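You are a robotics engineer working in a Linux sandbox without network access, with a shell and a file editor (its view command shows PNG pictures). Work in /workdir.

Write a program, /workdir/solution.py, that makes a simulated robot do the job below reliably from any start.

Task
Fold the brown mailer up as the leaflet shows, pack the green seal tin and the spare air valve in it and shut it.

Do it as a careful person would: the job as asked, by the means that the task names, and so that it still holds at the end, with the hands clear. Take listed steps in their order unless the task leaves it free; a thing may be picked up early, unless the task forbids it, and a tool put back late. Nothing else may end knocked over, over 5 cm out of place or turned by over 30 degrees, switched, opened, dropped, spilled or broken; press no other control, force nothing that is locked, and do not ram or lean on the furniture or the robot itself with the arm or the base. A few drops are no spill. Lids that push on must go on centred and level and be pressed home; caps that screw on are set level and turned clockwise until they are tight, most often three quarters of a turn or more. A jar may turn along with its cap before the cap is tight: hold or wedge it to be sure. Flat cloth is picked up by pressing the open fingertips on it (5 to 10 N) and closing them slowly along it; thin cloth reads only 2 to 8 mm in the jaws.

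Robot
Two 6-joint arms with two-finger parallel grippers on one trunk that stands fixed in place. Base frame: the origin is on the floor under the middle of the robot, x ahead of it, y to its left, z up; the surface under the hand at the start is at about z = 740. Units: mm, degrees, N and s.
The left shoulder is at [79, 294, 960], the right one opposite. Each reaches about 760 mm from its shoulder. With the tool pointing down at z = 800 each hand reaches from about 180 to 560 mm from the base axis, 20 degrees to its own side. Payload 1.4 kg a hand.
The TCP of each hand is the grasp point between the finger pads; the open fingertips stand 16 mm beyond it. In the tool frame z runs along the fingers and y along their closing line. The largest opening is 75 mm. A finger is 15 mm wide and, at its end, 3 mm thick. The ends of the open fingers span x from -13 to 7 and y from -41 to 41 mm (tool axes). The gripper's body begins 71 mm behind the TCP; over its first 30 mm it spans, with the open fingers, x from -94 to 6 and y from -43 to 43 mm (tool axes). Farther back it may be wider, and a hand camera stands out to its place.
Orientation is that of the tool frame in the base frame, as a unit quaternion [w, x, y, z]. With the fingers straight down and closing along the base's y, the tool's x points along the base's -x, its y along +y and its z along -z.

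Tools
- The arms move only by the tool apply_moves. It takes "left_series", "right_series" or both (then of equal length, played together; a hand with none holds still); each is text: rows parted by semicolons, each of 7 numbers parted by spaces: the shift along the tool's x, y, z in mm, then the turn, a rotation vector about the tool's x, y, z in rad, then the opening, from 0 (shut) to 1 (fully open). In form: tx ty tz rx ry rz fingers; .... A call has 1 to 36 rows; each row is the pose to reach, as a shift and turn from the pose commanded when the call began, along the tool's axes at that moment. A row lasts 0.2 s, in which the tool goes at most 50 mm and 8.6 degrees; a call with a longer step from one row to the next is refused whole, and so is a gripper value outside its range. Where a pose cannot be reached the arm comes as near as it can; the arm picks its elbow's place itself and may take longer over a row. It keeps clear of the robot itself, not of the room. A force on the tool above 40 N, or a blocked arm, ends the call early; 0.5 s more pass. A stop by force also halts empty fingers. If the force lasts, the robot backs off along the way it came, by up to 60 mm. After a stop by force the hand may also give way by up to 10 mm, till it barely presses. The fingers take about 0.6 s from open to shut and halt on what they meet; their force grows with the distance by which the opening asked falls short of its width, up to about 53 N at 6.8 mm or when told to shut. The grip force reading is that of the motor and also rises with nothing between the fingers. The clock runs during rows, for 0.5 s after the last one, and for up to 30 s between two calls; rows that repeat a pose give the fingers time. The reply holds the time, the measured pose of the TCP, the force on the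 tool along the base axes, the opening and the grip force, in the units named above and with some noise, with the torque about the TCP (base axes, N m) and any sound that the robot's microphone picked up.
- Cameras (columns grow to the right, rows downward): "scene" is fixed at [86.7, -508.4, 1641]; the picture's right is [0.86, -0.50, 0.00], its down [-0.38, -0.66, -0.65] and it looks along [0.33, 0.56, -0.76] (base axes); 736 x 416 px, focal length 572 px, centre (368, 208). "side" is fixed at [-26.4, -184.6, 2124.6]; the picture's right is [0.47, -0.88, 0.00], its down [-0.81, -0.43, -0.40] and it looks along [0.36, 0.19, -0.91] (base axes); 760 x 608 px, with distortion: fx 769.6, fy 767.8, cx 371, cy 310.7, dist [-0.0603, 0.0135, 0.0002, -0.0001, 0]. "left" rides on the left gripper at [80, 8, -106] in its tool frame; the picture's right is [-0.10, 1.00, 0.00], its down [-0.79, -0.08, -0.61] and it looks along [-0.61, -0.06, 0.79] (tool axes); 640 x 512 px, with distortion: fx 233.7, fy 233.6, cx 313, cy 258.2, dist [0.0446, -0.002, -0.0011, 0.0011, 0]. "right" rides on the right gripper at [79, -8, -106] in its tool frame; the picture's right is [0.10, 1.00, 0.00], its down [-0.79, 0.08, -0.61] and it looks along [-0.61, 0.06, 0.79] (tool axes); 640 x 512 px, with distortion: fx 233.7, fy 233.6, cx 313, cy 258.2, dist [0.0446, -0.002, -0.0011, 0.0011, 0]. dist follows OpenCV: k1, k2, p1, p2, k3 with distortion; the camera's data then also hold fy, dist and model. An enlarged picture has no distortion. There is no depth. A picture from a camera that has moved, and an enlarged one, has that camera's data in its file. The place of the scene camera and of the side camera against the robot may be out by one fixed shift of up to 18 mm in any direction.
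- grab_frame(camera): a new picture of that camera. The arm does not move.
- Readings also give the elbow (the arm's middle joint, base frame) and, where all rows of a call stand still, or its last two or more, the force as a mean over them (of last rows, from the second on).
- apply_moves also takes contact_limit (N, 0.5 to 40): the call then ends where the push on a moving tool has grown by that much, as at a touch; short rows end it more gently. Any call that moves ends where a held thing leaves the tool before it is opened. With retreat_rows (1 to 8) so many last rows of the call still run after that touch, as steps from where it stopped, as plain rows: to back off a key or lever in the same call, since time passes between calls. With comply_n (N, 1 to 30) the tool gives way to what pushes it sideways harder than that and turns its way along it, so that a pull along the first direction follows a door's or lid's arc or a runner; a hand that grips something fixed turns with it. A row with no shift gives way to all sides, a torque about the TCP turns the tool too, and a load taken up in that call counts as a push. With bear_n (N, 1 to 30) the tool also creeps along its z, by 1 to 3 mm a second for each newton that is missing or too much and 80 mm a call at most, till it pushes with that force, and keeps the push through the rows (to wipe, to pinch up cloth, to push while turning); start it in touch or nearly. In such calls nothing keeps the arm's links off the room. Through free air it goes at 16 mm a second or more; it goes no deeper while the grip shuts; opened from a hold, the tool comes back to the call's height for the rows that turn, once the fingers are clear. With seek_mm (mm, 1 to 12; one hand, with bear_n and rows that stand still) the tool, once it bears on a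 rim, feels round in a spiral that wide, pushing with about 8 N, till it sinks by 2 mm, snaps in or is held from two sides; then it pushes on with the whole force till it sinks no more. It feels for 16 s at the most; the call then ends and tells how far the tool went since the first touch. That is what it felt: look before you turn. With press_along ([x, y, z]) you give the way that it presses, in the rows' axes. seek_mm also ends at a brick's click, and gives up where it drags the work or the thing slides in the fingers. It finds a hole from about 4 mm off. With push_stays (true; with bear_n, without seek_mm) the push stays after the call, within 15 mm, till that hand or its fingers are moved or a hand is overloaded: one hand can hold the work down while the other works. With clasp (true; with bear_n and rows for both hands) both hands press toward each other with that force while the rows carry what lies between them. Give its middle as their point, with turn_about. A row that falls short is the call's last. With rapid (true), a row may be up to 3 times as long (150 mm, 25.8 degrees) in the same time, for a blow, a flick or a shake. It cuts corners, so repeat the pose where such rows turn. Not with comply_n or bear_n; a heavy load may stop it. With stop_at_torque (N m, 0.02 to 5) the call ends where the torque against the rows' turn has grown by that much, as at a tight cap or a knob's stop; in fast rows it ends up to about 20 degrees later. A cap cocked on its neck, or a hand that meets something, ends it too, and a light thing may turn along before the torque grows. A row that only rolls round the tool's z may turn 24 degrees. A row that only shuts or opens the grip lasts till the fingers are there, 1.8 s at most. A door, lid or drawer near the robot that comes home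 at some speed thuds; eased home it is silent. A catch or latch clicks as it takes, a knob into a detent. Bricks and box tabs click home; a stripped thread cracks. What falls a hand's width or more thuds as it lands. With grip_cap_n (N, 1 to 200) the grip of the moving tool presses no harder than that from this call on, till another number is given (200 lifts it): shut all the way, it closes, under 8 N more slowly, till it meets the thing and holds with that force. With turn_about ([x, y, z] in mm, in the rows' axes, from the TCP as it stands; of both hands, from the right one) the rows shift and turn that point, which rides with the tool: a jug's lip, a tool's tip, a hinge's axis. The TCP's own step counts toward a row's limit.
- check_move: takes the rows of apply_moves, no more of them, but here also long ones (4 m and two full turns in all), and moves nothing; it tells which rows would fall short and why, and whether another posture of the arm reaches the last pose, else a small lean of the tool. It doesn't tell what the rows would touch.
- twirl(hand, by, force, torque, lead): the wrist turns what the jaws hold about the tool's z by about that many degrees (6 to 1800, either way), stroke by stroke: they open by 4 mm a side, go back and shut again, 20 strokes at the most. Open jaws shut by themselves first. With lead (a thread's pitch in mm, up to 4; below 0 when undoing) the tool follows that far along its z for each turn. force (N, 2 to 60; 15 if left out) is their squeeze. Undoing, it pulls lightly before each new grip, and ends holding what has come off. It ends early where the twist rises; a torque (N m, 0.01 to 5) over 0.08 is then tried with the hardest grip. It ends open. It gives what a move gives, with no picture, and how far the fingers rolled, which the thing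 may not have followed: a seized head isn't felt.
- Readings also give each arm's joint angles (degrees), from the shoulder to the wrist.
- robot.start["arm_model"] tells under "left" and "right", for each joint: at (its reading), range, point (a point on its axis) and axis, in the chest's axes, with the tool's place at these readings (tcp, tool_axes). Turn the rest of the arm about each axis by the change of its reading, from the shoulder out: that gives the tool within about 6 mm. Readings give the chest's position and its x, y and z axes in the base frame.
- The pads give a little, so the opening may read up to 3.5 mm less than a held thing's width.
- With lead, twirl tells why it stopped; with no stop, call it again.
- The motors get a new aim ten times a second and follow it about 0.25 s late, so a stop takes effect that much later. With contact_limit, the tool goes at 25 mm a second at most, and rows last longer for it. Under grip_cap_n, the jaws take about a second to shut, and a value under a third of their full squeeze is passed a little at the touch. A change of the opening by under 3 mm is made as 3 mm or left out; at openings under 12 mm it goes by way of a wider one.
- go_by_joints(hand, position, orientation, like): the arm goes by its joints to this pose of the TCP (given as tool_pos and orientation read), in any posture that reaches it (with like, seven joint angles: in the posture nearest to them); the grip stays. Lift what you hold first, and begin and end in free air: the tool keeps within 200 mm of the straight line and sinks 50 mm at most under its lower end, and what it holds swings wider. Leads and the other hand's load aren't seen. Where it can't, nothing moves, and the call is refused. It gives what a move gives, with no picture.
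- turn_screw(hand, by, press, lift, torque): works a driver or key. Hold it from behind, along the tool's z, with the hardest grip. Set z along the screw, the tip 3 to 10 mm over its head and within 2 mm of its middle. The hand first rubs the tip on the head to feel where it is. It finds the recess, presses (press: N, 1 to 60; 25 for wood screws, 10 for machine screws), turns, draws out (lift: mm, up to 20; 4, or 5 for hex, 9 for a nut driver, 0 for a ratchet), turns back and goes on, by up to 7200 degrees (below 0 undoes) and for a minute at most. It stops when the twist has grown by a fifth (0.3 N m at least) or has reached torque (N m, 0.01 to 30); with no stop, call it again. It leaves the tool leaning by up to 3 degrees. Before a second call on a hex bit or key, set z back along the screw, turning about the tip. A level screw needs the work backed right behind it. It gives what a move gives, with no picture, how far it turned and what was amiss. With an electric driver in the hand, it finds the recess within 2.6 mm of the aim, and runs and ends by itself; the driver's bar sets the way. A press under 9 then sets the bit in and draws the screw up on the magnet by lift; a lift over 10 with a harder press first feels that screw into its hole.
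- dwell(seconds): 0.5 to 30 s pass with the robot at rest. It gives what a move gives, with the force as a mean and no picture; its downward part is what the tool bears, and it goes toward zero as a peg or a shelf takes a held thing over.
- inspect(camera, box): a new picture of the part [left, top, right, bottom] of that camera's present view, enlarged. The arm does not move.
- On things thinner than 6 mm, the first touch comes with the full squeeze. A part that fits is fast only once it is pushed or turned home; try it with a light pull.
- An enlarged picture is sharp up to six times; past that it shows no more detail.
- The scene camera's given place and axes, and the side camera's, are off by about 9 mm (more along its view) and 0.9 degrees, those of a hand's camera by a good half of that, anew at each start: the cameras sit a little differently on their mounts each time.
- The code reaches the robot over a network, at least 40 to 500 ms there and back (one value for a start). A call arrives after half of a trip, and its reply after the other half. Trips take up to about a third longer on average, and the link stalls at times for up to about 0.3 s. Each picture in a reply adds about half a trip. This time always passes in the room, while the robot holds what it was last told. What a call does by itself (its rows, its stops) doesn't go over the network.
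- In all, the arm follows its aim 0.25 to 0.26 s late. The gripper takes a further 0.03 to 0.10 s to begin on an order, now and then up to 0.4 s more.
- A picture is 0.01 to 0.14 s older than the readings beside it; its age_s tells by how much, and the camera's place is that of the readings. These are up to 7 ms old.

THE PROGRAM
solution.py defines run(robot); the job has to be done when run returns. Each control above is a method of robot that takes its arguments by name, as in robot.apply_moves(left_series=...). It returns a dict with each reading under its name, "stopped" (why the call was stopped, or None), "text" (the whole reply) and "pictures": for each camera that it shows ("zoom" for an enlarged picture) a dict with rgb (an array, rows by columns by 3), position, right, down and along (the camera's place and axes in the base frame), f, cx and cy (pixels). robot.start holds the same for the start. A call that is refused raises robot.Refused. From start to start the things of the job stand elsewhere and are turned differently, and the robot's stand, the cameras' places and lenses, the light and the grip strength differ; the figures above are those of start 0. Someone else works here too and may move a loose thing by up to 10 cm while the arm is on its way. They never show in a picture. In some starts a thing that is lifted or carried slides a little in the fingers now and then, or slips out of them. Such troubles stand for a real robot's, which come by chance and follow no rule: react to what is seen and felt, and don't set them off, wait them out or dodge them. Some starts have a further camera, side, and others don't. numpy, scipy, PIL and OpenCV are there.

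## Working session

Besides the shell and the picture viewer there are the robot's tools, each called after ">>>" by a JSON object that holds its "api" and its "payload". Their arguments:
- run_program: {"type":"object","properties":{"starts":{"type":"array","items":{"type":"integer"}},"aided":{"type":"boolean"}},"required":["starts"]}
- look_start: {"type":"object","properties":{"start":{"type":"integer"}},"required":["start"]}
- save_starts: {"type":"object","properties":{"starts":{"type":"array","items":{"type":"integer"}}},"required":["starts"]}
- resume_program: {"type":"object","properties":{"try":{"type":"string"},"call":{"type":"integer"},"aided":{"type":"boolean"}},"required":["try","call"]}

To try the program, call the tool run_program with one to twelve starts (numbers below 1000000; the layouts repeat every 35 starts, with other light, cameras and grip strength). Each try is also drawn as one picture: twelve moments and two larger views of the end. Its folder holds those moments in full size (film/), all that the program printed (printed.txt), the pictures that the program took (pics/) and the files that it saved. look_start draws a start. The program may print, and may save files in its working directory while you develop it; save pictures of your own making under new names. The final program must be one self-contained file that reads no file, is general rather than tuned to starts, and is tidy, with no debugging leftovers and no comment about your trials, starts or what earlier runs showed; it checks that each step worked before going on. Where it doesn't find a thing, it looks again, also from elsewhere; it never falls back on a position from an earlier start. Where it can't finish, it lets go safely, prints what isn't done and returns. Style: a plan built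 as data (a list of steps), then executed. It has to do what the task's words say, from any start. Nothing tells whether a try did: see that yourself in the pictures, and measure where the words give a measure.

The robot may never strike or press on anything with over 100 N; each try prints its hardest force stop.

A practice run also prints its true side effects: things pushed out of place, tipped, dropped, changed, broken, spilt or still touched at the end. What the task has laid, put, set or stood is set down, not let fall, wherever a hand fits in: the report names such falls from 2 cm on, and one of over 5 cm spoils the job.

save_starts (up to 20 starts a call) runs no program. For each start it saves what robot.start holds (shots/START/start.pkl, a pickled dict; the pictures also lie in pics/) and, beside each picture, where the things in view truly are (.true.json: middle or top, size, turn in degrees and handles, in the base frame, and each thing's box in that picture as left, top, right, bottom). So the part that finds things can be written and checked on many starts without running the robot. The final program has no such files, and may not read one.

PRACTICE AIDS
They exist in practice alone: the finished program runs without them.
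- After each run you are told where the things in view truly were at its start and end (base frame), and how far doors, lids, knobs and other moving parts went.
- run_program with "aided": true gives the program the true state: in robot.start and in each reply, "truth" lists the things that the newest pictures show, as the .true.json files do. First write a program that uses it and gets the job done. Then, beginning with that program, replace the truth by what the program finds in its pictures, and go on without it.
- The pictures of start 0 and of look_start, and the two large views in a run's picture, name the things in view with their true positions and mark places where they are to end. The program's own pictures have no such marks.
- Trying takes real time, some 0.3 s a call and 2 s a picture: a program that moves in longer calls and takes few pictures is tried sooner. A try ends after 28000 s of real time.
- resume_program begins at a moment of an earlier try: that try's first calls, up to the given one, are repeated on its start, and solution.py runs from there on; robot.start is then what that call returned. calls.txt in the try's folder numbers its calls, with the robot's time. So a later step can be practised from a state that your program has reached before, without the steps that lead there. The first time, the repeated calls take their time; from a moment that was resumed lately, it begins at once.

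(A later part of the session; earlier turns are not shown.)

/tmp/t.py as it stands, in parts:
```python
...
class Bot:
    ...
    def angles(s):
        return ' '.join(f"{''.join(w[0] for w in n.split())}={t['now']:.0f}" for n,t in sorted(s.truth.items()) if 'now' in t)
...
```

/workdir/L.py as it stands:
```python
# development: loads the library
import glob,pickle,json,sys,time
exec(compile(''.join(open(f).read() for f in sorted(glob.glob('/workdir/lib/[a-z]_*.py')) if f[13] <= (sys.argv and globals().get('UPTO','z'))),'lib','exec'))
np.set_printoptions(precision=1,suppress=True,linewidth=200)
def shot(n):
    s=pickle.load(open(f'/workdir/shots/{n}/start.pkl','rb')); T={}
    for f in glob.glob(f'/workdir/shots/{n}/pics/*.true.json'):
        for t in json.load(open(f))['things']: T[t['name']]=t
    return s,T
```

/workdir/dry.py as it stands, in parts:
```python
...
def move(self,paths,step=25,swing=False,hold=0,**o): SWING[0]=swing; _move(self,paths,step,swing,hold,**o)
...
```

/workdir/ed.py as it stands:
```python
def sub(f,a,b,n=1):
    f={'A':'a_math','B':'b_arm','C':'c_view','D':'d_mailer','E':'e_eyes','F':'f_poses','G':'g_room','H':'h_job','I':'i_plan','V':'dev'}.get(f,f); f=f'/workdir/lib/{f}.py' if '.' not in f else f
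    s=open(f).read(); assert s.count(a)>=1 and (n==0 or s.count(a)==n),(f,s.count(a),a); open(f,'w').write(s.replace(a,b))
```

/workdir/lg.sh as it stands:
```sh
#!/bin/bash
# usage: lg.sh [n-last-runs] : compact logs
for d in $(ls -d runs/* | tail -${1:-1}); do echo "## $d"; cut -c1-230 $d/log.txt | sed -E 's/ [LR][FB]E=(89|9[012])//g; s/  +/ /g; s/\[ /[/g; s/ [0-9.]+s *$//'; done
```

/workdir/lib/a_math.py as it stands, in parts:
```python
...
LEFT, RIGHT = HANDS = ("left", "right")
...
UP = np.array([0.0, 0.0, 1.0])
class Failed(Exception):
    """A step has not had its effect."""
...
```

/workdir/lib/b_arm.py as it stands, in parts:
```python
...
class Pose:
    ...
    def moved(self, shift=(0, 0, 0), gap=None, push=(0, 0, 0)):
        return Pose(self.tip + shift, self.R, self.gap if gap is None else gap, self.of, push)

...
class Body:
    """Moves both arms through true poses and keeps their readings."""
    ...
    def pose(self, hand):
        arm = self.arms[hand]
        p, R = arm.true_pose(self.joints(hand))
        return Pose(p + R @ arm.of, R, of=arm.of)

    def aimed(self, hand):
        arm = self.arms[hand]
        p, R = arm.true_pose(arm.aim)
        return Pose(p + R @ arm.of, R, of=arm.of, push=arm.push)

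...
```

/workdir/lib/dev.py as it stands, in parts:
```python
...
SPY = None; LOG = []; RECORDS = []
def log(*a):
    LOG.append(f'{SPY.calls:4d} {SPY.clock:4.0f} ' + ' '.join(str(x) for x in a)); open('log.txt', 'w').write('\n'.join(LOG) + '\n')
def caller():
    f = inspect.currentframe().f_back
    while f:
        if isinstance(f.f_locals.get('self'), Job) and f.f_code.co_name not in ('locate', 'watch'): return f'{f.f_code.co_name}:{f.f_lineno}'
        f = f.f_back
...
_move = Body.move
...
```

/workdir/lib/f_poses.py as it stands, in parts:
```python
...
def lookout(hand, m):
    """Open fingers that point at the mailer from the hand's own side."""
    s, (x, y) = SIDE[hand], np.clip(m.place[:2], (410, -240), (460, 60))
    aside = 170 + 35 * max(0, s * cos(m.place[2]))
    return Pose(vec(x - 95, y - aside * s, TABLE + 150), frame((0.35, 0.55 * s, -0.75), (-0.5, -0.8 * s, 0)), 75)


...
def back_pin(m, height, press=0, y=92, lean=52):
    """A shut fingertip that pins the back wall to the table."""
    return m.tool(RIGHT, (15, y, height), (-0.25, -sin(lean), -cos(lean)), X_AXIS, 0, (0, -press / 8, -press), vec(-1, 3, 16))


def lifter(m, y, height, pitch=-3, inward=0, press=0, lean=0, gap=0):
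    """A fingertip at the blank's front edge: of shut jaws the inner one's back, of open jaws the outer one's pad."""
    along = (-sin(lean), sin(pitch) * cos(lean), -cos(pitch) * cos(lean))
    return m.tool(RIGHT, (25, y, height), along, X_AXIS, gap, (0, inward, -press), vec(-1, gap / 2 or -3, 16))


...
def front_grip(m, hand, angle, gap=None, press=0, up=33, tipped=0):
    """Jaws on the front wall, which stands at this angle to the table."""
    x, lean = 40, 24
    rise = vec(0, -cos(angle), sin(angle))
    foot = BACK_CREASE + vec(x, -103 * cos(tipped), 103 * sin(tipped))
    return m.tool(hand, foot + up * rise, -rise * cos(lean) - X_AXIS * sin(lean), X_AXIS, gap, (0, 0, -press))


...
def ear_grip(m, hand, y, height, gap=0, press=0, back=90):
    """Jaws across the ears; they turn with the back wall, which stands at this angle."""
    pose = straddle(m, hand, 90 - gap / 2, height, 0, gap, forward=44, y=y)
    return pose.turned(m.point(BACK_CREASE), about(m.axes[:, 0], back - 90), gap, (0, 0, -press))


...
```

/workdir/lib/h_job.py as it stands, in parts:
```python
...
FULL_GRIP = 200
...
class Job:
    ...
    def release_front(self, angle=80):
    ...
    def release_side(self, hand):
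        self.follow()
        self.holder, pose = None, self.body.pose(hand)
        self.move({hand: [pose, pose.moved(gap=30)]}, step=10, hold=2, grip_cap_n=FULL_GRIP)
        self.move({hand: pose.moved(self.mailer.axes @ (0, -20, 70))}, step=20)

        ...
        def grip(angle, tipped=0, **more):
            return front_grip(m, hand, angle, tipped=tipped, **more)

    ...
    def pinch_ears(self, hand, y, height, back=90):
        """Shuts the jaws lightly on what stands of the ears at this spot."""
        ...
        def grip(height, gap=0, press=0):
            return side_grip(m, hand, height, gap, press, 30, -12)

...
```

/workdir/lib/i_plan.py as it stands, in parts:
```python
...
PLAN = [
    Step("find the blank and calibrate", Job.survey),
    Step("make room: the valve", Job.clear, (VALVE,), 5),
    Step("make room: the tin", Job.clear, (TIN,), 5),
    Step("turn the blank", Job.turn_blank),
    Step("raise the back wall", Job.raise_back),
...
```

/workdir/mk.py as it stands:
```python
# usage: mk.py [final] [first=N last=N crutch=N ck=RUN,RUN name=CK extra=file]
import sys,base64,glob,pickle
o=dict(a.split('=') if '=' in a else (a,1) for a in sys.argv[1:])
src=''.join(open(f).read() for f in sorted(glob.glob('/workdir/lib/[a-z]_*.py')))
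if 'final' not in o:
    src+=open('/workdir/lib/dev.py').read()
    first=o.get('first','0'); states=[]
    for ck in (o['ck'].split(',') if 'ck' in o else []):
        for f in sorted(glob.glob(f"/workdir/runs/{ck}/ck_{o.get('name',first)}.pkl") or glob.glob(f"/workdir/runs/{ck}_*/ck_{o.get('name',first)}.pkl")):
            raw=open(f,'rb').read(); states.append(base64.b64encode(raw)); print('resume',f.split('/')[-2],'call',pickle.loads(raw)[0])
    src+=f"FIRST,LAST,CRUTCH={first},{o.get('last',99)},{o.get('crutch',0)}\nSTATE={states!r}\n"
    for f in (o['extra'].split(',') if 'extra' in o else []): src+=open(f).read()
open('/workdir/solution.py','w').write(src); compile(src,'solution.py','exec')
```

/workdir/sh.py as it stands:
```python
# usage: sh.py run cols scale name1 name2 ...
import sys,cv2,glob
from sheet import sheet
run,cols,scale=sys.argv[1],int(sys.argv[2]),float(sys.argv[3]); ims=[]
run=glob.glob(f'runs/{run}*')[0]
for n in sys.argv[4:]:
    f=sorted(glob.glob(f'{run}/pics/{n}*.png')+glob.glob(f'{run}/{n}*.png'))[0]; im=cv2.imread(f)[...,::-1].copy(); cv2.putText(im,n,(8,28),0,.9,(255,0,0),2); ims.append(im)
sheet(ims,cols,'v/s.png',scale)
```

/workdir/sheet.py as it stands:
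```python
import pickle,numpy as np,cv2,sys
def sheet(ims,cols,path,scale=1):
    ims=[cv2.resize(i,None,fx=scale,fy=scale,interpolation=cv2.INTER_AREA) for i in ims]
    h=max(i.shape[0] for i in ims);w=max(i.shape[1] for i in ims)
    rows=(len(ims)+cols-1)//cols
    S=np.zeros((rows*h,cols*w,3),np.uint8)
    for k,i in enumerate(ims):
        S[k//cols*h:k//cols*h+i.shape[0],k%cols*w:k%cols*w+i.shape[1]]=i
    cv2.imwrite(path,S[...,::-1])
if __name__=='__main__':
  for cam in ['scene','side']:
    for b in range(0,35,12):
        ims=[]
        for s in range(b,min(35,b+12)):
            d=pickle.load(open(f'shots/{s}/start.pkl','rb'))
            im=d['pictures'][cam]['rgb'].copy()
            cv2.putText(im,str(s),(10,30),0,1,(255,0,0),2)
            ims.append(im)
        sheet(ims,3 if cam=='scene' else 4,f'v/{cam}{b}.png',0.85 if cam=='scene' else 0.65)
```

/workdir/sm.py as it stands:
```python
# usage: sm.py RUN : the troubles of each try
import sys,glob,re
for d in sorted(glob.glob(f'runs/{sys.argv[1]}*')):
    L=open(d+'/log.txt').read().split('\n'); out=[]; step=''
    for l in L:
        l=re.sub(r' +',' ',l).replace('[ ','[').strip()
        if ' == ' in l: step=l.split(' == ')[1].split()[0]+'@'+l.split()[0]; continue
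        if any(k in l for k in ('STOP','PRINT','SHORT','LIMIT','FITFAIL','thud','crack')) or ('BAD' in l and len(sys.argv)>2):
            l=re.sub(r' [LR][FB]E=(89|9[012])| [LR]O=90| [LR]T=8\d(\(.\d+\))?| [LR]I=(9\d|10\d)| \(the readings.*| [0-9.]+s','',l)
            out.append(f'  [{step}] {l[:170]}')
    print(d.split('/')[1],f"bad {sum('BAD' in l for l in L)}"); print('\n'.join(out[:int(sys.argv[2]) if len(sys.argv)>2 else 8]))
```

```bash
cd /workdir && cat > /tmp/e.py <<'EOF'
from ed import sub
sub('H', """        self.pinch_ears(other, 7, 27)
        pinched = self.body.pose(other).tip
        for depth in np.arange(0, 15, 1.5):
            self.move({other: ear_grip(m, other, 7 + depth / 2, 27 - depth, press=4)}, hold=1)
            if (pinched - self.body.pose(other).tip)[2] > 3:
                break
        self.move({other: self.body.aimed(other)}, hold=3, grip_cap_n=FULL_GRIP)
        self.move({other: self.body.pose(other).moved(push=(0, 0, -3))}, step=5)
        m.angles["front"] = 87
        self.release_side(hand)""", """        self.pinch_ears(other, 9, 26)
        self.move({other: self.body.pose(other).moved(push=(0, 0, -3))}, step=5)
        self.release_side(hand)""")
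sub('H', """        self.move({hand: ear_grip(m, hand, 20, 38, back=back)}, hold=2, grip_cap_n=FULL_GRIP)
""", "")
sub('H', "hold=6, grip_cap_n=6)", "hold=3)")
sub('H', "Shuts the jaws lightly on what", "Shuts the jaws on what")
sub('H', """        self.release_front(82)
""", """        self.release_front()
""")
sub('H', "def release_front(self, angle=80)", "def release_front(self, angle=82)")
EOF
PYTHONPATH=. python3 /tmp/e.py
cat > x/e.py <<'EOF'
T=('raise_back',); TH=HANDS; TNM=('front','back'); CAM='scene'; SPLIT=True
PLAN[4].tries=1
EOF
python3 mk.py first=4 last=5 ck=120_start12 extra=x/t.py,x/e.py
```

```text
resume 120_start12 call 157
```

>>> {"api": "resume_program", "payload": {"try": "120_start12", "call": 157, "aided": true}}

```text
start 12: the program ran to its end; ended at 348 s after 55 calls; force stops 0; side effects: none; picture: runs/124_start12/film.png
truly, at the start (base frame, mm): brown mailer middle [520.0, 1.0, 741.0], turned 47.0 degrees; green seal tin middle [412.0, 335.0, 748.0], turned -68.0 degrees; brown mailer inside top [517.0, 4.0, 743.0], turned 47.0 degrees; spare air valve middle [388.0, -264.0, 749.0], turned -17.0 degrees; brown mailer left inner wall middle [389.0, -138.0, 741.0], turned to -0.0 degrees (shut 90.0, open 0.0); brown mailer left wall top middle [412.0, -114.0, 741.0], turned to -0.0 degrees (shut 90.0, open 0.0); brown mailer left back ear middle [384.0, -26.0, 741.0], turned to 0.0 degrees (shut 90.0, open 0.0); brown mailer left outer wall middle [435.0, -89.0, 741.0], turned to -0.0 degrees (shut 90.0, open 0.0); brown mailer left lid wing middle [330.0, 36.0, 741.0], turned to 0.0 degrees (shut 90.0, open 0.0); brown mailer left front ear middle [502.0, -136.0, 741.0], turned to -0.0 degrees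 (shut 90.0, open 0.0); brown mailer back wall middle [460.0, 57.0, 741.0], turned to -0.0 degrees (shut 90.0, open 0.0); brown mailer lid middle [401.0, 112.0, 741.0], turned to -0.0 degrees (shut 90.0, open 0.0); brown mailer front wall middle [579.0, -55.0, 741.0], turned to 0.0 degrees (shut 90.0, open 0.0); brown mailer tuck flap middle [345.0, 165.0, 741.0], turned to -0.0 degrees (shut 90.0, open 0.0); brown mailer right back ear middle [538.0, 138.0, 741.0], turned to 0.0 degrees (shut 90.0, open 0.0); leaflet middle [642.0, 448.0, 873.0], turned -87.0 degrees
truly, at the end (base frame, mm): brown mailer middle [434.0, -77.0, 791.0], turned -178.0 degrees; green seal tin middle [412.0, 335.0, 748.0], turned -68.0 degrees; brown mailer inside top [435.0, -80.0, 788.0], turned -178.0 degrees; spare air valve middle [390.0, -415.0, 749.0], turned 3.0 degrees; brown mailer right lid wing middle [334.0, -206.0, 742.0], turned to -0.0 degrees (shut 90.0, open 0.0); brown mailer right front ear middle [321.0, -56.0, 868.0], turned to 0.0 degrees (shut 90.0, open 0.0); brown mailer right outer wall middle [311.0, -81.0, 791.0], turned to 0.1 degrees (shut 90.0, open 0.0); brown mailer right wall top middle [277.0, -81.0, 791.0], turned to -0.1 degrees (shut 90.0, open 0.0); brown mailer right back ear middle [323.0, -125.0, 742.0], turned to -0.0 degrees (shut 90.0, open 0.0); brown mailer right inner wall middle [244.0, -82.0, 791.0], turned to -0.1 degrees (shut 90.0, open 0.0); brown mailer lid middle [438.0, -203.0, 742.0], turned to 0.4 degrees (shut 90.0, open 0.0); brown mailer front wall middle [434.0, -52.0, 869.0], turned to -1.1 degrees (shut 90.0, open 0.0); brown mailer tuck flap middle [440.0, -280.0, 742.0], turned to 0.2 degrees (shut 90.0, open 0.0);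 brown mailer back wall middle [436.0, -123.0, 742.0], turned to 72.3 degrees (shut 90.0, open 0.0); brown mailer left lid wing middle [542.0, -201.0, 742.0], turned to 1.2 degrees (shut 90.0, open 0.0); brown mailer left front ear middle [546.0, -49.0, 868.0], turned to 0.1 degrees (shut 90.0, open 0.0)
truly, parts that move: brown mailer left inner wall turns from 90 (shut) to 0 (open) degrees: -0 at the start, -0 to -0 on the way, 0 at the end; brown mailer left wall top turns from 90 (shut) to 0 (open) degrees: -0 at the start, -0 to -0 on the way, 0 at the end; brown mailer left back ear turns from 90 (shut) to 0 (open) degrees: 0 at the start, -0.2 to 0.1 on the way, 0 at the end; brown mailer left outer wall turns from 90 (shut) to 0 (open) degrees: -0 at the start, -1.6 to 0.1 on the way, -1.3 at the end; brown mailer left lid wing turns from 90 (shut) to 0 (open) degrees: 0 at the start, 0 to 1.2 on the way, 1.2 at the end; brown mailer left front ear turns from 90 (shut) to 0 (open) degrees: -0 at the start, -0 to 0.1 on the way, 0.1 at the end; brown mailer back wall turns from 90 (shut) to 0 (open) degrees: -0 at the start, -0 to 136.4 on the way, 72.3 at the end; brown mailer lid turns from 90 (shut) to 0 (open) degrees: -0 at the start, -0 to 0.9 on the way, 0.4 at the end
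DONE 346s
```

```bash
cd /workdir && ./lg.sh 1 | tail -18; ls runs/124*/pics | grep png | tail -9
```

```text
 176 300 loc raise_back:1464 [420 -38 -177] err [-2 0 0] back=8(-0) mis 0.01 
 181 311 loc scoop_front_edge:1514 [420 -38 -177] err [-2 -1 0] back=34(+2) front=5 mis 0.01 
 183 314 1476.0 l[25 -19 80] lag[-2 3 8] F[0 -2 -5] g0 r[16 91 2] lag[1 -2 -1] F[0 6 21] g0 front=4 back=47 d [-2 -1] -0 
 185 316 1476.1 l[23 18 80] lag[-4 3 2] F[3 -7 1] g0 r[16 91 2] lag[1 -2 -1] F[0 6 20] g0 front=1 back=66 d [-2 -1] -0 
 187 318 1477.0 l[22 62 91] lag[-5 10 8] F[4 -7 2] g0 r[16 91 2] lag[1 -2 -1] F[-1 6 20] g0 front=1 back=96 d [-2 -1] -0 
 189 320 1477.1 l[24 81 80] lag[-3 9 5] F[4 -8 1] g0 r[16 91 2] lag[1 -2 -1] F[0 6 21] g0 front=1 back=109 d [-2 -1] -0 
 191 322 1477.2 l[24 97 67] lag[-3 10 5] F[4 -8 2] g0 r[16 91 2] lag[1 -2 -1] F[0 5 21] g0 front=1 back=126 d [-2 -1] -0 
 193 324 1477.3 l[25 107 55] lag[-2 9 8] F[3 -9 12] g0 r[16 91 2] lag[1 -2 -1] F[0 5 19] g0 front=-4 back=136 d [-2 -1] -0 
 196 329 1479.0 l[25 101 54] lag[-1 5 4] F[-6 7 3] g0 r[16 91 2] lag[1 -2 -1] F[-1 6 21] g0 front=-1 back=135 d [-2 -1] -0 
 198 331 1479.1 l[32 71 65] lag[5 -8 -5] F[-5 5 -2] g0 r[16 91 2] lag[1 -2 -1] F[-1 6 21] g0 front=-1 back=111 d [-2 -1] -0 
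 200 333 1479.2 l[31 48 78] lag[4 -4 -5] F[-4 5 -2] g0 r[16 90 2] lag[1 -2 -1] F[0 6 19] g0 front=-1 back=91 d [-2 -1] -0 
 202 335 1479.3 l[30 21 72] lag[3 -2 -6] F[-4 4 -4] g0 r[16 90 2] lag[1 -2 -1] F[-1 7 20] g0 front=-1 back=86 d [-2 -1] -0 
 204 337 1479.4 l[21 -94 122] lag[-6 6 2] F[7 -4 -1] g0 r[16 90 2] lag[1 -2 -1] F[0 7 20] g0 front=-1 back=86 d [-2 -1] -0 
 206 340 1480.0 l[18 -179 153] lag[-3 3 3] F[-2 1 -2] g0 r[14 91 22] lag[3 1 -3] F[-5 1 -5] g0 front=-1 back=77 d [4 2] -0 
 208 342 1480.1 l[44 -182 153] lag[-2 1 3] F[0 0 -2] g0 r[20 145 134] lag[-6 -2 4] F[-1 1 -3] g0 front=-1 back=72 d [-15 4] -2 
 210 346 1482 l[107 -210 151] lag[2 0 1] F[-4 2 1] g75 r[115 164 150] lag[1 0 0] F[-3 0 1] g75 front=-1 back=72 d [-15 4] -2 
 212 346 loc raise_back:1483 [433 -42 -178] err [-1 1 0] back=72(+1) mis 0.02 
 212 346 PRINT DONE
231_scene.png
233_scene.png
235_scene.png
237_scene.png
239_scene.png
241_scene.png
243_scene.png
244_left.png
245_right.png
```

```bash
cd /workdir && python3 - <<'EOF'
import cv2,numpy as np
from sheet import sheet
ims=[cv2.resize(cv2.imread(f'runs/124_start12/pics/{n}_scene.png')[60:360,150:560,::-1],None,fx=1.5,fy=1.5) for n in (229,237,239,241)]
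sheet(ims,2,'v/s.png',1)
EOF
```

```text
(no output)
```

View /workdir/v/s.png

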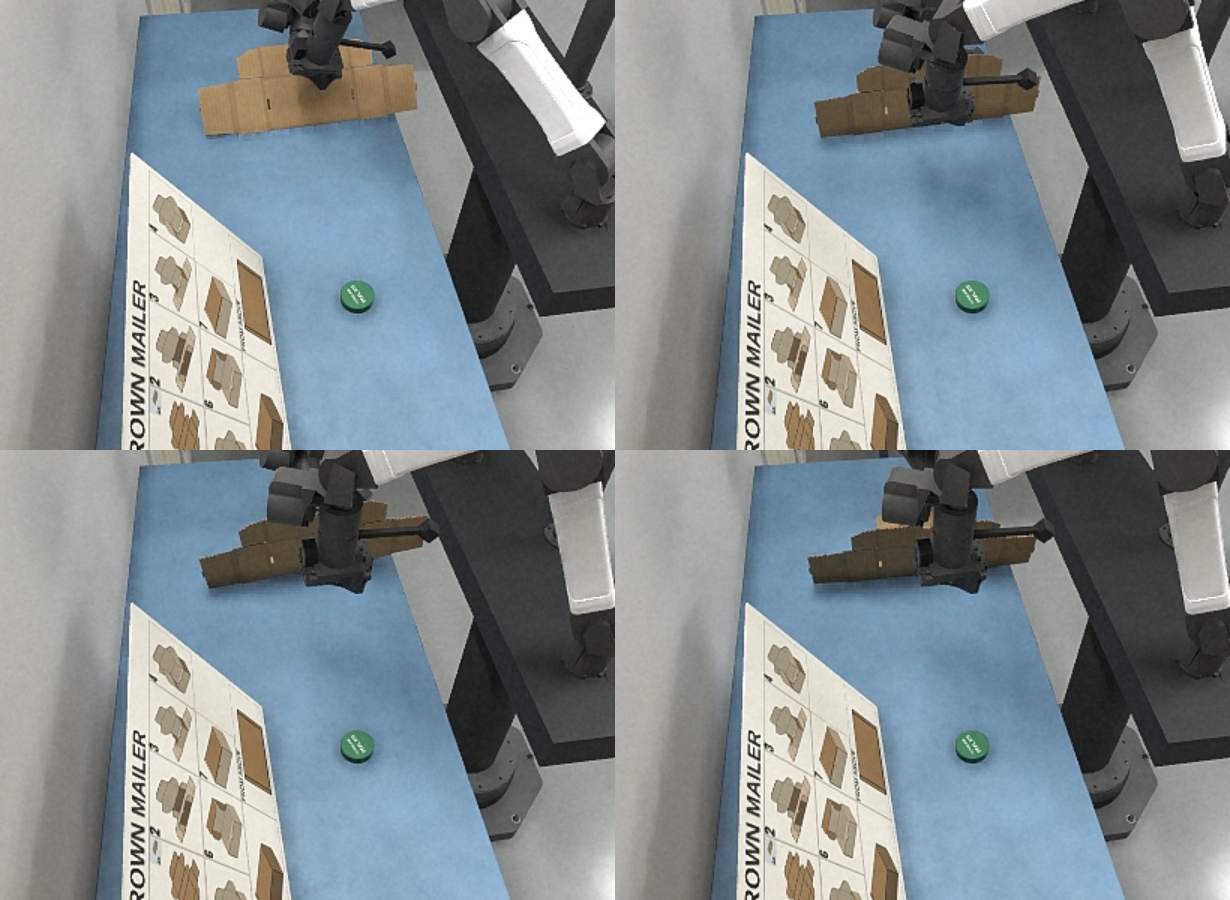

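```bash
cd /workdir && cat > x/e.py <<'EOF'
def move_s(self,paths,*a,**k):
    c=caller()
    if c and c.startswith('raise_back') and isinstance(paths.get(RIGHT),list) and LEFT in paths:
        SPY.grab_frame(camera='right'); SPY.grab_frame(camera='left')
        _move(self,{LEFT:lookout(LEFT,JOB.mailer),RIGHT:paths[RIGHT][0]},*a,**k)
        SPY.grab_frame(camera='right'); SPY.grab_frame(camera='left'); log(SPY.truth['brown mailer']); raise Failed('stop')
    _move(self,paths,*a,**k)
Body.move=move_s
PLAN[4].tries=1
EOF
python3 mk.py first=4 last=5 ck=120_start12 extra=x/e.py
```

```text
resume 120_start12 call 157
```

>>> {"api": "resume_program", "payload": {"try": "120_start12", "call": 157, "aided": true}}

```text
start 12: the program ran to its end; ended at 336 s after 34 calls; force stops 0; side effects: none; picture: runs/125_start12/film.png
truly, at the start (base frame, mm): brown mailer middle [520.0, 1.0, 741.0], turned 47.0 degrees; green seal tin middle [412.0, 335.0, 748.0], turned -68.0 degrees; brown mailer inside top [517.0, 4.0, 743.0], turned 47.0 degrees; spare air valve middle [388.0, -264.0, 749.0], turned -17.0 degrees; brown mailer left inner wall middle [389.0, -138.0, 741.0], turned to -0.0 degrees (shut 90.0, open 0.0); brown mailer left wall top middle [412.0, -114.0, 741.0], turned to -0.0 degrees (shut 90.0, open 0.0); brown mailer left back ear middle [384.0, -26.0, 741.0], turned to 0.0 degrees (shut 90.0, open 0.0); brown mailer left outer wall middle [435.0, -89.0, 741.0], turned to -0.0 degrees (shut 90.0, open 0.0); brown mailer left lid wing middle [330.0, 36.0, 741.0], turned to 0.0 degrees (shut 90.0, open 0.0); brown mailer left front ear middle [502.0, -136.0, 741.0], turned to -0.0 degrees (shut 90.0, open 0.0); brown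 mailer back wall middle [460.0, 57.0, 741.0], turned to -0.0 degrees (shut 90.0, open 0.0); brown mailer lid middle [401.0, 112.0, 741.0], turned to -0.0 degrees (shut 90.0, open 0.0); brown mailer front wall middle [579.0, -55.0, 741.0], turned to 0.0 degrees (shut 90.0, open 0.0); brown mailer tuck flap middle [345.0, 165.0, 741.0], turned to -0.0 degrees (shut 90.0, open 0.0); brown mailer right back ear middle [538.0, 138.0, 741.0], turned to 0.0 degrees (shut 90.0, open 0.0); leaflet middle [642.0, 448.0, 873.0], turned -87.0 degrees
truly, at the end (base frame, mm): brown mailer middle [420.0, -104.0, 791.0], turned -176.0 degrees; green seal tin middle [412.0, 335.0, 748.0], turned -68.0 degrees; brown mailer inside top [420.0, -106.0, 788.0], turned -176.0 degrees; brown mailer back wall middle [423.0, -150.0, 742.0], turned to 72.0 degrees (shut 90.0, open 0.0); brown mailer lid middle [428.0, -230.0, 742.0], turned to 0.3 degrees (shut 90.0, open 0.0); brown mailer front wall middle [418.0, -78.0, 869.0], turned to -1.1 degrees (shut 90.0, open 0.0); brown mailer right lid wing middle [324.0, -237.0, 742.0], turned to 0.0 degrees (shut 90.0, open 0.0); brown mailer right back ear middle [311.0, -155.0, 742.0], turned to 0.0 degrees (shut 90.0, open 0.0); brown mailer right outer wall middle [296.0, -111.0, 791.0], turned to -0.7 degrees (shut 90.0, open 0.0); brown mailer right front ear middle [306.0, -86.0, 868.0], turned to 0.0 degrees (shut 90.0, open 0.0); brown mailer tuck flap middle [433.0, -306.0, 742.0], turned to 0.2 degrees (shut 90.0, open 0.0); brown mailer right wall top middle [262.0, -113.0, 791.0], turned to -0.1 degrees (shut 90.0, open 0.0); brown mailer left lid wing middle [532.0, -223.0, 742.0], turned to 1.2 degrees (shut 90.0, open 0.0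); brown mailer left back ear middle [535.0, -141.0, 742.0], turned to 0.6 degrees (shut 90.0, open 0.0); brown mailer left outer wall middle [544.0, -95.0, 791.0], turned to -0.6 degrees (shut 90.0, open 0.0); brown mailer left front ear middle [531.0, -72.0, 868.0], turned to 0.1 degrees (shut 90.0, open 0.0)
truly, parts that move: brown mailer left inner wall turns from 90 (shut) to 0 (open) degrees: -0 at the start, -0 to -0 on the way, -0 at the end; brown mailer left wall top turns from 90 (shut) to 0 (open) degrees: -0 at the start, -0 to -0 on the way, -0 at the end; brown mailer left back ear turns from 90 (shut) to 0 (open) degrees: 0 at the start, -0.1 to 0.7 on the way, 0.6 at the end; brown mailer left outer wall turns from 90 (shut) to 0 (open) degrees: -0 at the start, -1.4 to -0 on the way, -0.6 at the end; brown mailer left lid wing turns from 90 (shut) to 0 (open) degrees: 0 at the start, 0 to 2.5 on the way, 1.2 at the end; brown mailer left front ear turns from 90 (shut) to 0 (open) degrees: -0 at the start, -0 to 0.1 on the way, 0.1 at the end; brown mailer back wall turns from 90 (shut) to 0 (open) degrees: -0 at the start, -0 to 136.5 on the way, 72 at the end; brown mailer lid turns from 90 (shut) to 0 (open) degrees: -0 at the start, -0 to 2.7 on the way, 0.3 at the end
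raise the back wall: stop
NOT DONE 4 raise the back wall
```

```bash
cd /workdir && ./lg.sh 1 | tail -4; python3 sh.py 125 2 0.95 $(ls runs/125*/pics | grep png | tail -4 | sed 's/.png//')
```

```text
 176 307 loc scoop_front_edge:1514 [420 -38 -177] err [-2 -1 0] back=34(+2) front=5 mis 0.01 
 185 326 {'name': 'brown mailer', 'centre': [422.0, -81.0, 807.0], 'size': [186.0, 103.0, 3.0], 'yaw': -176.0, 'tilt': 78, 'foot_top_z': [748.0, 866.0]}
 185 326 PRINT raise the back wall: stop
 191 336 PRINT NOT DONE 4 raise the back wall
```

View /workdir/v/s.png

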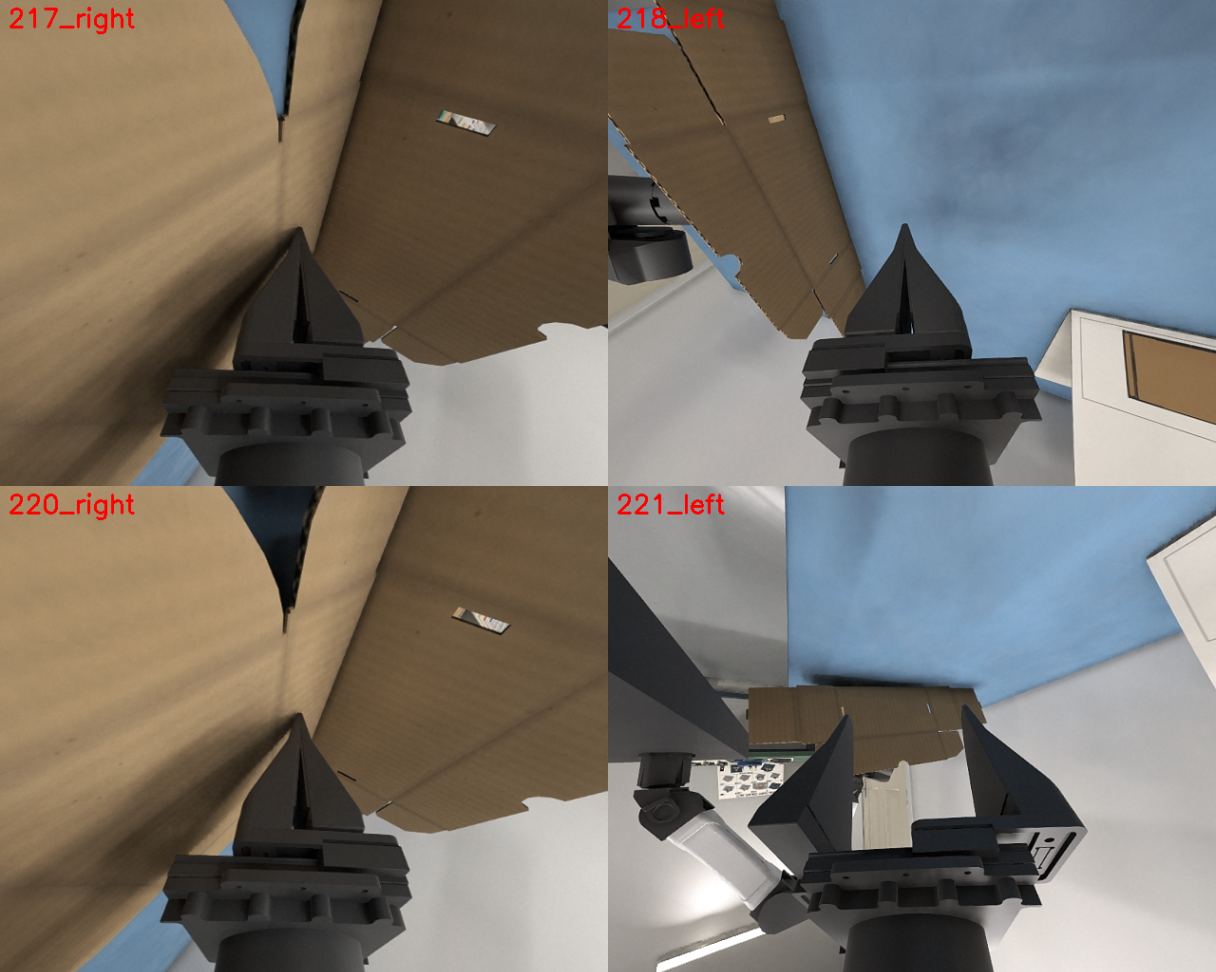

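```bash
cd /workdir && cat > /tmp/e.py <<'EOF'
from ed import sub
sub('H', """        self.move({LEFT: lifter(m, -180, 150, 10), RIGHT: [back_pin(m, 25), back_pin(m, 130, y=150, lean=25)]}, step=25)
""", """        pin = back_pin(m, 3)
        self.move({RIGHT: [pin, pin.moved(3 * UP - 12 * pin.R[:, 2], 12), pin.moved(8 * UP - 30 * pin.R[:, 2], 20)]}, step=6)
        self.move({LEFT: lifter(m, -180, 150, 10), RIGHT: back_pin(m, 130, y=150, lean=25)}, step=25)
""")
EOF
PYTHONPATH=. python3 /tmp/e.py
python3 mk.py first=4 last=11 ck=120_start12,120_start10
```

```text
resume 120_start12 call 157
resume 120_start10 call 152
```

>>> {"api": "resume_program", "payload": {"try": "120_start12", "call": 157, "aided": true}}

```text
start 12: the program ran to its end; ended at 661 s after 187 calls; force stops 0; side effects: parcel right side is still touched; parcel right inner is still touched; parcel front is still touched; picture: runs/126_start12/film.png
truly, at the start (base frame, mm): brown mailer middle [520.0, 1.0, 741.0], turned 47.0 degrees; green seal tin middle [412.0, 335.0, 748.0], turned -68.0 degrees; brown mailer inside top [517.0, 4.0, 743.0], turned 47.0 degrees; spare air valve middle [388.0, -264.0, 749.0], turned -17.0 degrees; brown mailer left inner wall middle [389.0, -138.0, 741.0], turned to -0.0 degrees (shut 90.0, open 0.0); brown mailer left wall top middle [412.0, -114.0, 741.0], turned to -0.0 degrees (shut 90.0, open 0.0); brown mailer left back ear middle [384.0, -26.0, 741.0], turned to 0.0 degrees (shut 90.0, open 0.0); brown mailer left outer wall middle [435.0, -89.0, 741.0], turned to -0.0 degrees (shut 90.0, open 0.0); brown mailer left lid wing middle [330.0, 36.0, 741.0], turned to 0.0 degrees (shut 90.0, open 0.0); brown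 mailer left front ear middle [502.0, -136.0, 741.0], turned to -0.0 degrees (shut 90.0, open 0.0); brown mailer back wall middle [460.0, 57.0, 741.0], turned to -0.0 degrees (shut 90.0, open 0.0); brown mailer lid middle [401.0, 112.0, 741.0], turned to -0.0 degrees (shut 90.0, open 0.0); brown mailer front wall middle [579.0, -55.0, 741.0], turned to 0.0 degrees (shut 90.0, open 0.0); brown mailer tuck flap middle [345.0, 165.0, 741.0], turned to -0.0 degrees (shut 90.0, open 0.0); brown mailer right back ear middle [538.0, 138.0, 741.0], turned to 0.0 degrees (shut 90.0, open 0.0); leaflet middle [642.0, 448.0, 873.0], turned -87.0 degrees
truly, at the end (base frame, mm): brown mailer middle [374.0, -17.0, 789.0], turned -93.0 degrees; green seal tin middle [412.0, 335.0, 748.0], turned -68.0 degrees; brown mailer inside top [379.0, -17.0, 789.0], turned -93.0 degrees; spare air valve middle [390.0, -415.0, 749.0], turned 3.0 degrees; brown mailer right front ear middle [350.0, -98.0, 847.0], turned to 89.0 degrees (shut 90.0, open 0.0); brown mailer right inner wall middle [385.0, -85.0, 838.0], turned to 91.5 degrees (shut 90.0, open 0.0); brown mailer left front ear middle [360.0, 80.0, 816.0], turned to 88.3 degrees (shut 90.0, open 0.0); brown mailer right outer wall middle [381.0, -106.0, 834.0], turned to 88.1 degrees (shut 90.0, open 0.0); brown mailer right wall top middle [393.0, -99.0, 863.0], turned to 60.5 degrees (shut 90.0, open 0.0); brown mailer right back ear middle [413.0, -105.0, 822.0], turned to 89.0 degrees (shut 90.0, open 0.0); brown mailer left back ear middle [423.0, 72.0, 792.0], turned to 91.2 degrees (shut 90.0, open 0.0); brown mailer left outer wall middle [381.0, 105.0, 769.0], turned to 2.2 degrees (shut 90.0, open 0.0); brown mailer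 left wall top middle [384.0, 138.0, 765.0], turned to 0.7 degrees (shut 90.0, open 0.0); brown mailer front wall middle [333.0, -7.0, 837.0], turned to 80.6 degrees (shut 90.0, open 0.0); brown mailer left lid wing middle [485.0, 93.0, 848.0], turned to 1.2 degrees (shut 90.0, open 0.0); brown mailer left inner wall middle [386.0, 171.0, 761.0], turned to 0.5 degrees (shut 90.0, open 0.0)
truly, parts that move: brown mailer left inner wall turns from 90 (shut) to 0 (open) degrees: -0 at the start, -0 to 0.5 on the way, 0.5 at the end; brown mailer left wall top turns from 90 (shut) to 0 (open) degrees: -0 at the start, -0 to 0.7 on the way, 0.7 at the end; brown mailer left back ear turns from 90 (shut) to 0 (open) degrees: 0 at the start, -0.2 to 155.2 on the way, 91.2 at the end; brown mailer left outer wall turns from 90 (shut) to 0 (open) degrees: -0 at the start, -1.4 to 2.2 on the way, 2.2 at the end; brown mailer left lid wing turns from 90 (shut) to 0 (open) degrees: 0 at the start, 0 to 1.6 on the way, 1.2 at the end; brown mailer left front ear turns from 90 (shut) to 0 (open) degrees: -0 at the start, -4.2 to 166.3 on the way, 88.3 at the end; brown mailer back wall turns from 90 (shut) to 0 (open) degrees: -0 at the start, -0 to 136.6 on the way, 80.9 at the end; brown mailer lid turns from 90 (shut) to 0 (open) degrees: -0 at the start, -0.5 to 1.5 on the way, -0.4 at the end
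lock the right side: the side wall's tab has not clicked
NOT DONE 10 lock the right side
```

>>> {"api": "resume_program", "payload": {"try": "120_start10", "call": 152, "aided": true}}

```text
start 10: the program ran to its end; ended at 637 s after 165 calls; force stops 0; side effects: parcel right side is still touched; parcel right inner is still touched; picture: runs/127_start10/film.png
truly, at the start (base frame, mm): brown mailer middle [517.0, 24.0, 741.0], turned 73.0 degrees; green seal tin middle [496.0, 315.0, 748.0], turned -101.0 degrees; brown mailer inside top [514.0, 25.0, 743.0], turned 73.0 degrees; spare air valve middle [716.0, -259.0, 749.0], turned -33.0 degrees; brown mailer right lid wing middle [393.0, 172.0, 741.0], turned to 0.0 degrees (shut 90.0, open 0.0); brown mailer right back ear middle [474.0, 156.0, 741.0], turned to 0.0 degrees (shut 90.0, open 0.0); brown mailer lid middle [362.0, 72.0, 741.0], turned to -0.0 degrees (shut 90.0, open 0.0); brown mailer tuck flap middle [289.0, 95.0, 741.0], turned to -0.0 degrees (shut 90.0, open 0.0); brown mailer back wall middle [439.0, 49.0, 741.0], turned to -0.0 degrees (shut 90.0, open 0.0); brown mailer right outer wall middle [554.0, 143.0, 741.0], turned to -0.0 degrees (shut 90.0, open 0.0); brown mailer right wall top middle [564.0, 175.0, 741.0], turned to -0.0 degrees (shut 90.0, open 0.0); brown mailer right inner wall middle [574.0, 207.0, 741.0], turned to -0.0 degrees (shut 90.0, open 0.0); brown mailer left lid wing middle [331.0, -27.0, 741.0], turned to 0.0 degrees (shut 90.0, open 0.0); brown mailer left back ear middle [407.0, -59.0, 741.0], turned to 0.0 degrees (shut 90.0, open 0.0); brown mailer right front ear middle [628.0, 108.0, 741.0], turned to -0.0 degrees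 (shut 90.0, open 0.0); brown mailer front wall middle [595.0, 0.0, 741.0], turned to 0.0 degrees (shut 90.0, open 0.0)
truly, at the end (base frame, mm): brown mailer middle [423.0, 12.0, 741.0], turned -89.0 degrees; green seal tin middle [496.0, 315.0, 748.0], turned -101.0 degrees; brown mailer inside top [427.0, 12.0, 743.0], turned -89.0 degrees; spare air valve middle [422.0, -412.0, 749.0], turned 2.0 degrees; brown mailer right front ear middle [394.0, -78.0, 771.0], turned to 89.6 degrees (shut 90.0, open 0.0); brown mailer right inner wall middle [424.0, -74.0, 774.0], turned to 100.2 degrees (shut 90.0, open 0.0); brown mailer right wall top middle [424.0, -77.0, 803.0], turned to 80.2 degrees (shut 90.0, open 0.0); brown mailer right outer wall middle [424.0, -81.0, 772.0], turned to 90.1 degrees (shut 90.0, open 0.0); brown mailer right back ear middle [454.0, -77.0, 771.0], turned to 89.6 degrees (shut 90.0, open 0.0); brown mailer front wall middle [371.0, 12.0, 772.0], turned to 87.9 degrees (shut 90.0, open 0.0); brown mailer right lid wing middle [481.0, -91.0, 852.0], turned to -0.0 degrees (shut 90.0, open 0.0); brown mailer back wall middle [476.0, 13.0, 772.0], turned to 87.7 degrees (shut 90.0, open 0.0); brown mailer lid middle [480.0, 13.0, 852.0], turned to -0.5 degrees (shut 90.0, open 0.0); brown mailer left front ear middle [392.0, 101.0, 771.0], turned to 92.6 degrees (shut 90.0, open 0.0); brown mailer left lid wing middle [478.0, 117.0, 852.0], turned to 1.3 degrees (shut 90.0, open 0.0); brown mailer tuck flap middle [483.0, 13.0, 929.0], turned to 0.1 degrees (shut 90.0, open 0.0)
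truly, parts that move: brown mailer right lid wing turns from 90 (shut) to 0 (open) degrees: 0 at the start, 0 to 0 on the way, -0 at the end; brown mailer right back ear turns from 90 (shut) to 0 (open) degrees: 0 at the start, -2.9 to 150.3 on the way, 89.6 at the end; brown mailer lid turns from 90 (shut) to 0 (open) degrees: -0 at the start, -0.5 to 1.9 on the way, -0.5 at the end; brown mailer tuck flap turns from 90 (shut) to 0 (open) degrees: -0 at the start, -0 to 0.1 on the way, 0.1 at the end; brown mailer back wall turns from 90 (shut) to 0 (open) degrees: -0 at the start, -0 to 136.1 on the way, 87.7 at the end; brown mailer right outer wall turns from 90 (shut) to 0 (open) degrees: -0 at the start, -1.8 to 90.4 on the way, 90.1 at the end; brown mailer right wall top turns from 90 (shut) to 0 (open) degrees: -0 at the start, -0.1 to 87.4 on the way, 80.2 at the end; brown mailer right inner wall turns from 90 (shut) to 0 (open) degrees: -0 at the start, -0.1 to 111.4 on the way, 100.2 at the end
DONE 636s
```

```bash
cd /workdir && ./lg.sh 2 | grep -v "raise_back:14[56]"; python3 sm.py 120_start7 20 | cut -c1-170
```

```text
## runs/126_start12
 157 272 == 4 raise the back wall
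 176 307 loc scoop_front_edge:1516 [420 -38 -177] err [-2 -1 0] back=34(+2) front=5 mis 0.01 
 185 330 loc raise_back:1485 [419 -72 -177] err [-1 0 0] back=72(+0) mis 0.02 
 185 330 == 5 raise the front wall
 188 332 loc raise_front:1525 [419 -72 -177] err [-1 0 0] back=72(+0) mis 0.02 
 201 364 loc raise_front:1542 [422 -68 -178] err [-4 0 0] back=57(-0) front=87 mis 0.00 
 205 371 loc carry:1139 [414 -125 -89] err [-1 -1 0] front=89 mis 0.02 
 205 371 == 6 fold the left ears in
 218 418 loc fold_ears:1575 [416 -127 -89] err [-1 0 0] back=57(-0) front=89 mis 0.02 
 218 418 == 7 fold the right ears in
 222 424 loc carry:1139 [419 -3 -91] err [-2 1 0] front=90 mis 0.03 
 228 432 loc hold_front:1166 [420 -6 -92] err [0 1 0] front=82 mis 0.02 
 238 444 loc hold_front:1176 [420 -6 -92] err [0 1 0] front=85 mis 0.01 
 251 492 loc fold_ears:1575 [420 -5 -92] err [-1 1 1] RFE=98 back=56(-1) front=85 mis 0.01 
 251 492 == 8 hold both walls upright
 266 514 loc square_walls:1599 [420 -2 -91] err [-2 -1 0] RFE=98 back=88(-1) front=80 mis 0.04 
 280 536 loc square_walls:1610 [420 -2 -91] err [-1 1 0] RFE=98 back=88(-0) front=80 mis 0.04 
 280 536 == 9 roll the right side in
 293 559 loc roll_side:1630 [417 1 -93] err [-2 1 0] RFE=98 front=80 mis 0.06 
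 296 565 == 10 lock the right side
 338 651 PRINT lock the right side: the side wall's tab has not clicked
 344 661 PRINT NOT DONE 10 lock the right side
## runs/127_start10
 152 277 == 4 raise the back wall
 185 344 loc scoop_front_edge:1516 [425 -34 180] err [-4 2 -1] back=35(+1) front=4 mis 0.07 
 194 367 loc raise_back:1485 [419 -62 180] err [-2 1 0] back=71(-1) mis 0.03 
 194 367 == 5 raise the front wall
 197 370 loc raise_front:1525 [419 -62 180] err [-1 1 0] back=71(-1) mis 0.03 
 210 402 loc raise_front:1542 [421 -57 179] err [-3 3 -1] back=56(-0) front=88 mis 0.00 
 214 411 loc carry:1139 [418 -123 -87] err [-5 1 0] front=90 mis 0.02 
 214 411 == 6 fold the left ears in
 227 459 loc fold_ears:1575 [418 -123 -87] err [-5 1 0] back=56(-1) front=90 LBE=95 mis 0.02 
 227 459 == 7 fold the right ears in
 231 465 loc carry:1139 [421 2 -89] err [-3 0 -1] front=91 LBE=95 mis 0.04 
 237 474 loc hold_front:1166 [421 1 -90] err [-1 2 1] front=82 LBE=95 mis 0.02 
 243 483 loc hold_front:1176 [423 0 -90] err [-1 2 0] front=86 LBE=95 mis 0.01 
 256 532 loc fold_ears:1575 [422 0 -91] err [-1 2 1] RFE=99 back=57(-1) front=86 LBE=95 mis 0.01 
 256 532 == 8 hold both walls upright
 269 554 loc square_walls:1599 [423 1 -90] err [-2 1 0] RFE=99 back=89(-0) front=82 LBE=95 mis 0.07 
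 272 557 loc square_walls:1599 [421 5 -90] err [-2 1 0] RFE=99 back=87(-0) front=82 mis 0.06 
 286 580 loc square_walls:1610 [424 7 -88] err [-2 1 0] RFE=99 back=87(-0) front=82 mis 0.04 
 286 580 == 9 roll the right side in
 298 603 loc roll_side:1630 [422 12 -90] err [-2 2 0] RFE=99 front=82 mis 0.05 
 301 610 STOP roll_side:1632 stopped in row 3 (right hand): the held thing left the tool; the commanded pose is now the measured one
 301 610 == 10 lock the right side
 304 617 HEAR click_side:1646 heard: click
 317 636 loc finish_side:1668 [423 12 -89] err [-2 2 -1] front=88 mis 0.05 
 317 636 PRINT DONE
120_start7 bad 8
  [10@299] 315 480 loc finish_side:1674 [419 8 -88] err [1 -1 -1] front=88 mis 0.07 BAD
  [10@299] 315 480 loc finish_side:1674 [419 8 -88] err [1 -1 -1] front=88 mis 0.07 BAD
  [11@315] 319 486 loc carry:1139 [418 -116 -79] err [-3 -1 1] front=88 mis 0.08 BAD
  [11@315] 319 486 loc carry:1139 [418 -116 -79] err [-3 -1 1] front=88 mis 0.08 BAD
  [11@315] 332 507 loc roll_side:1636 [411 -118 -78] err [-4 0 0] front=88 LFE=94 LBE=94 mis 0.08 BAD
  [11@315] 332 507 loc roll_side:1636 [411 -118 -78] err [-4 0 0] front=88 LFE=94 LBE=94 mis 0.08 BAD
  [12@335] 347 531 loc carry:1139 [420 6 -87] err [0 -1 0] front=89 mis 0.08 BAD
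  [12@335] 347 531 loc carry:1139 [420 6 -87] err [1 0 0] front=89 mis 0.08 BAD
  [19@522] 531 793 PRINT DONE
```

```bash
cd /workdir && cat > /tmp/e.py <<'EOF'
from ed import sub
sub('H', "for angle in (100, 112, 124, 138)]", "for angle in (100, 112, 124, 136, 147)]")
sub('H', "for angle in (120, 100)] + [grip(HELD", "for angle in (130, 115, 100)] + [grip(HELD")
sub('G', "front_grip(m, RIGHT, 138)", "front_grip(m, RIGHT, 147)")
EOF
PYTHONPATH=. python3 /tmp/e.py
python3 mk.py first=5 last=11 ck=126; ONLY="leaf J trunk hands table" python3 dry.py 5 6 2 8 12 18 20 2>&1 | cut -c1-120 | grep -v time
```

```text
resume 126_start12 call 185
layout 2 edge 156.0 {'tin': (array([331., 299.]), -179.0), 'valve': (array([ 314., -303.]), 92.0)} (array([500., 126., 7
layout 8 edge 150.0 {'tin': (array([231., 227.]), -59.0), 'valve': (array([ 278., -334.]), -161.0)} (array([435., 130., 
layout 12 edge 234.0 {'tin': (array([412., 335.]), -68.0), 'valve': (array([ 388., -264.]), -17.0)} (array([557., 233., 
layout 18 edge 192.0 {'tin': (array([311., 140.]), -163.0), 'valve': (array([ 452., -477.]), -10.0)} (array([538., 102.,
layout 20 edge 181.2 {'tin': (array([316., 313.]), -160.0), 'valve': (array([ 352., -162.]), 10.0)} (array([473., 226., 
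```

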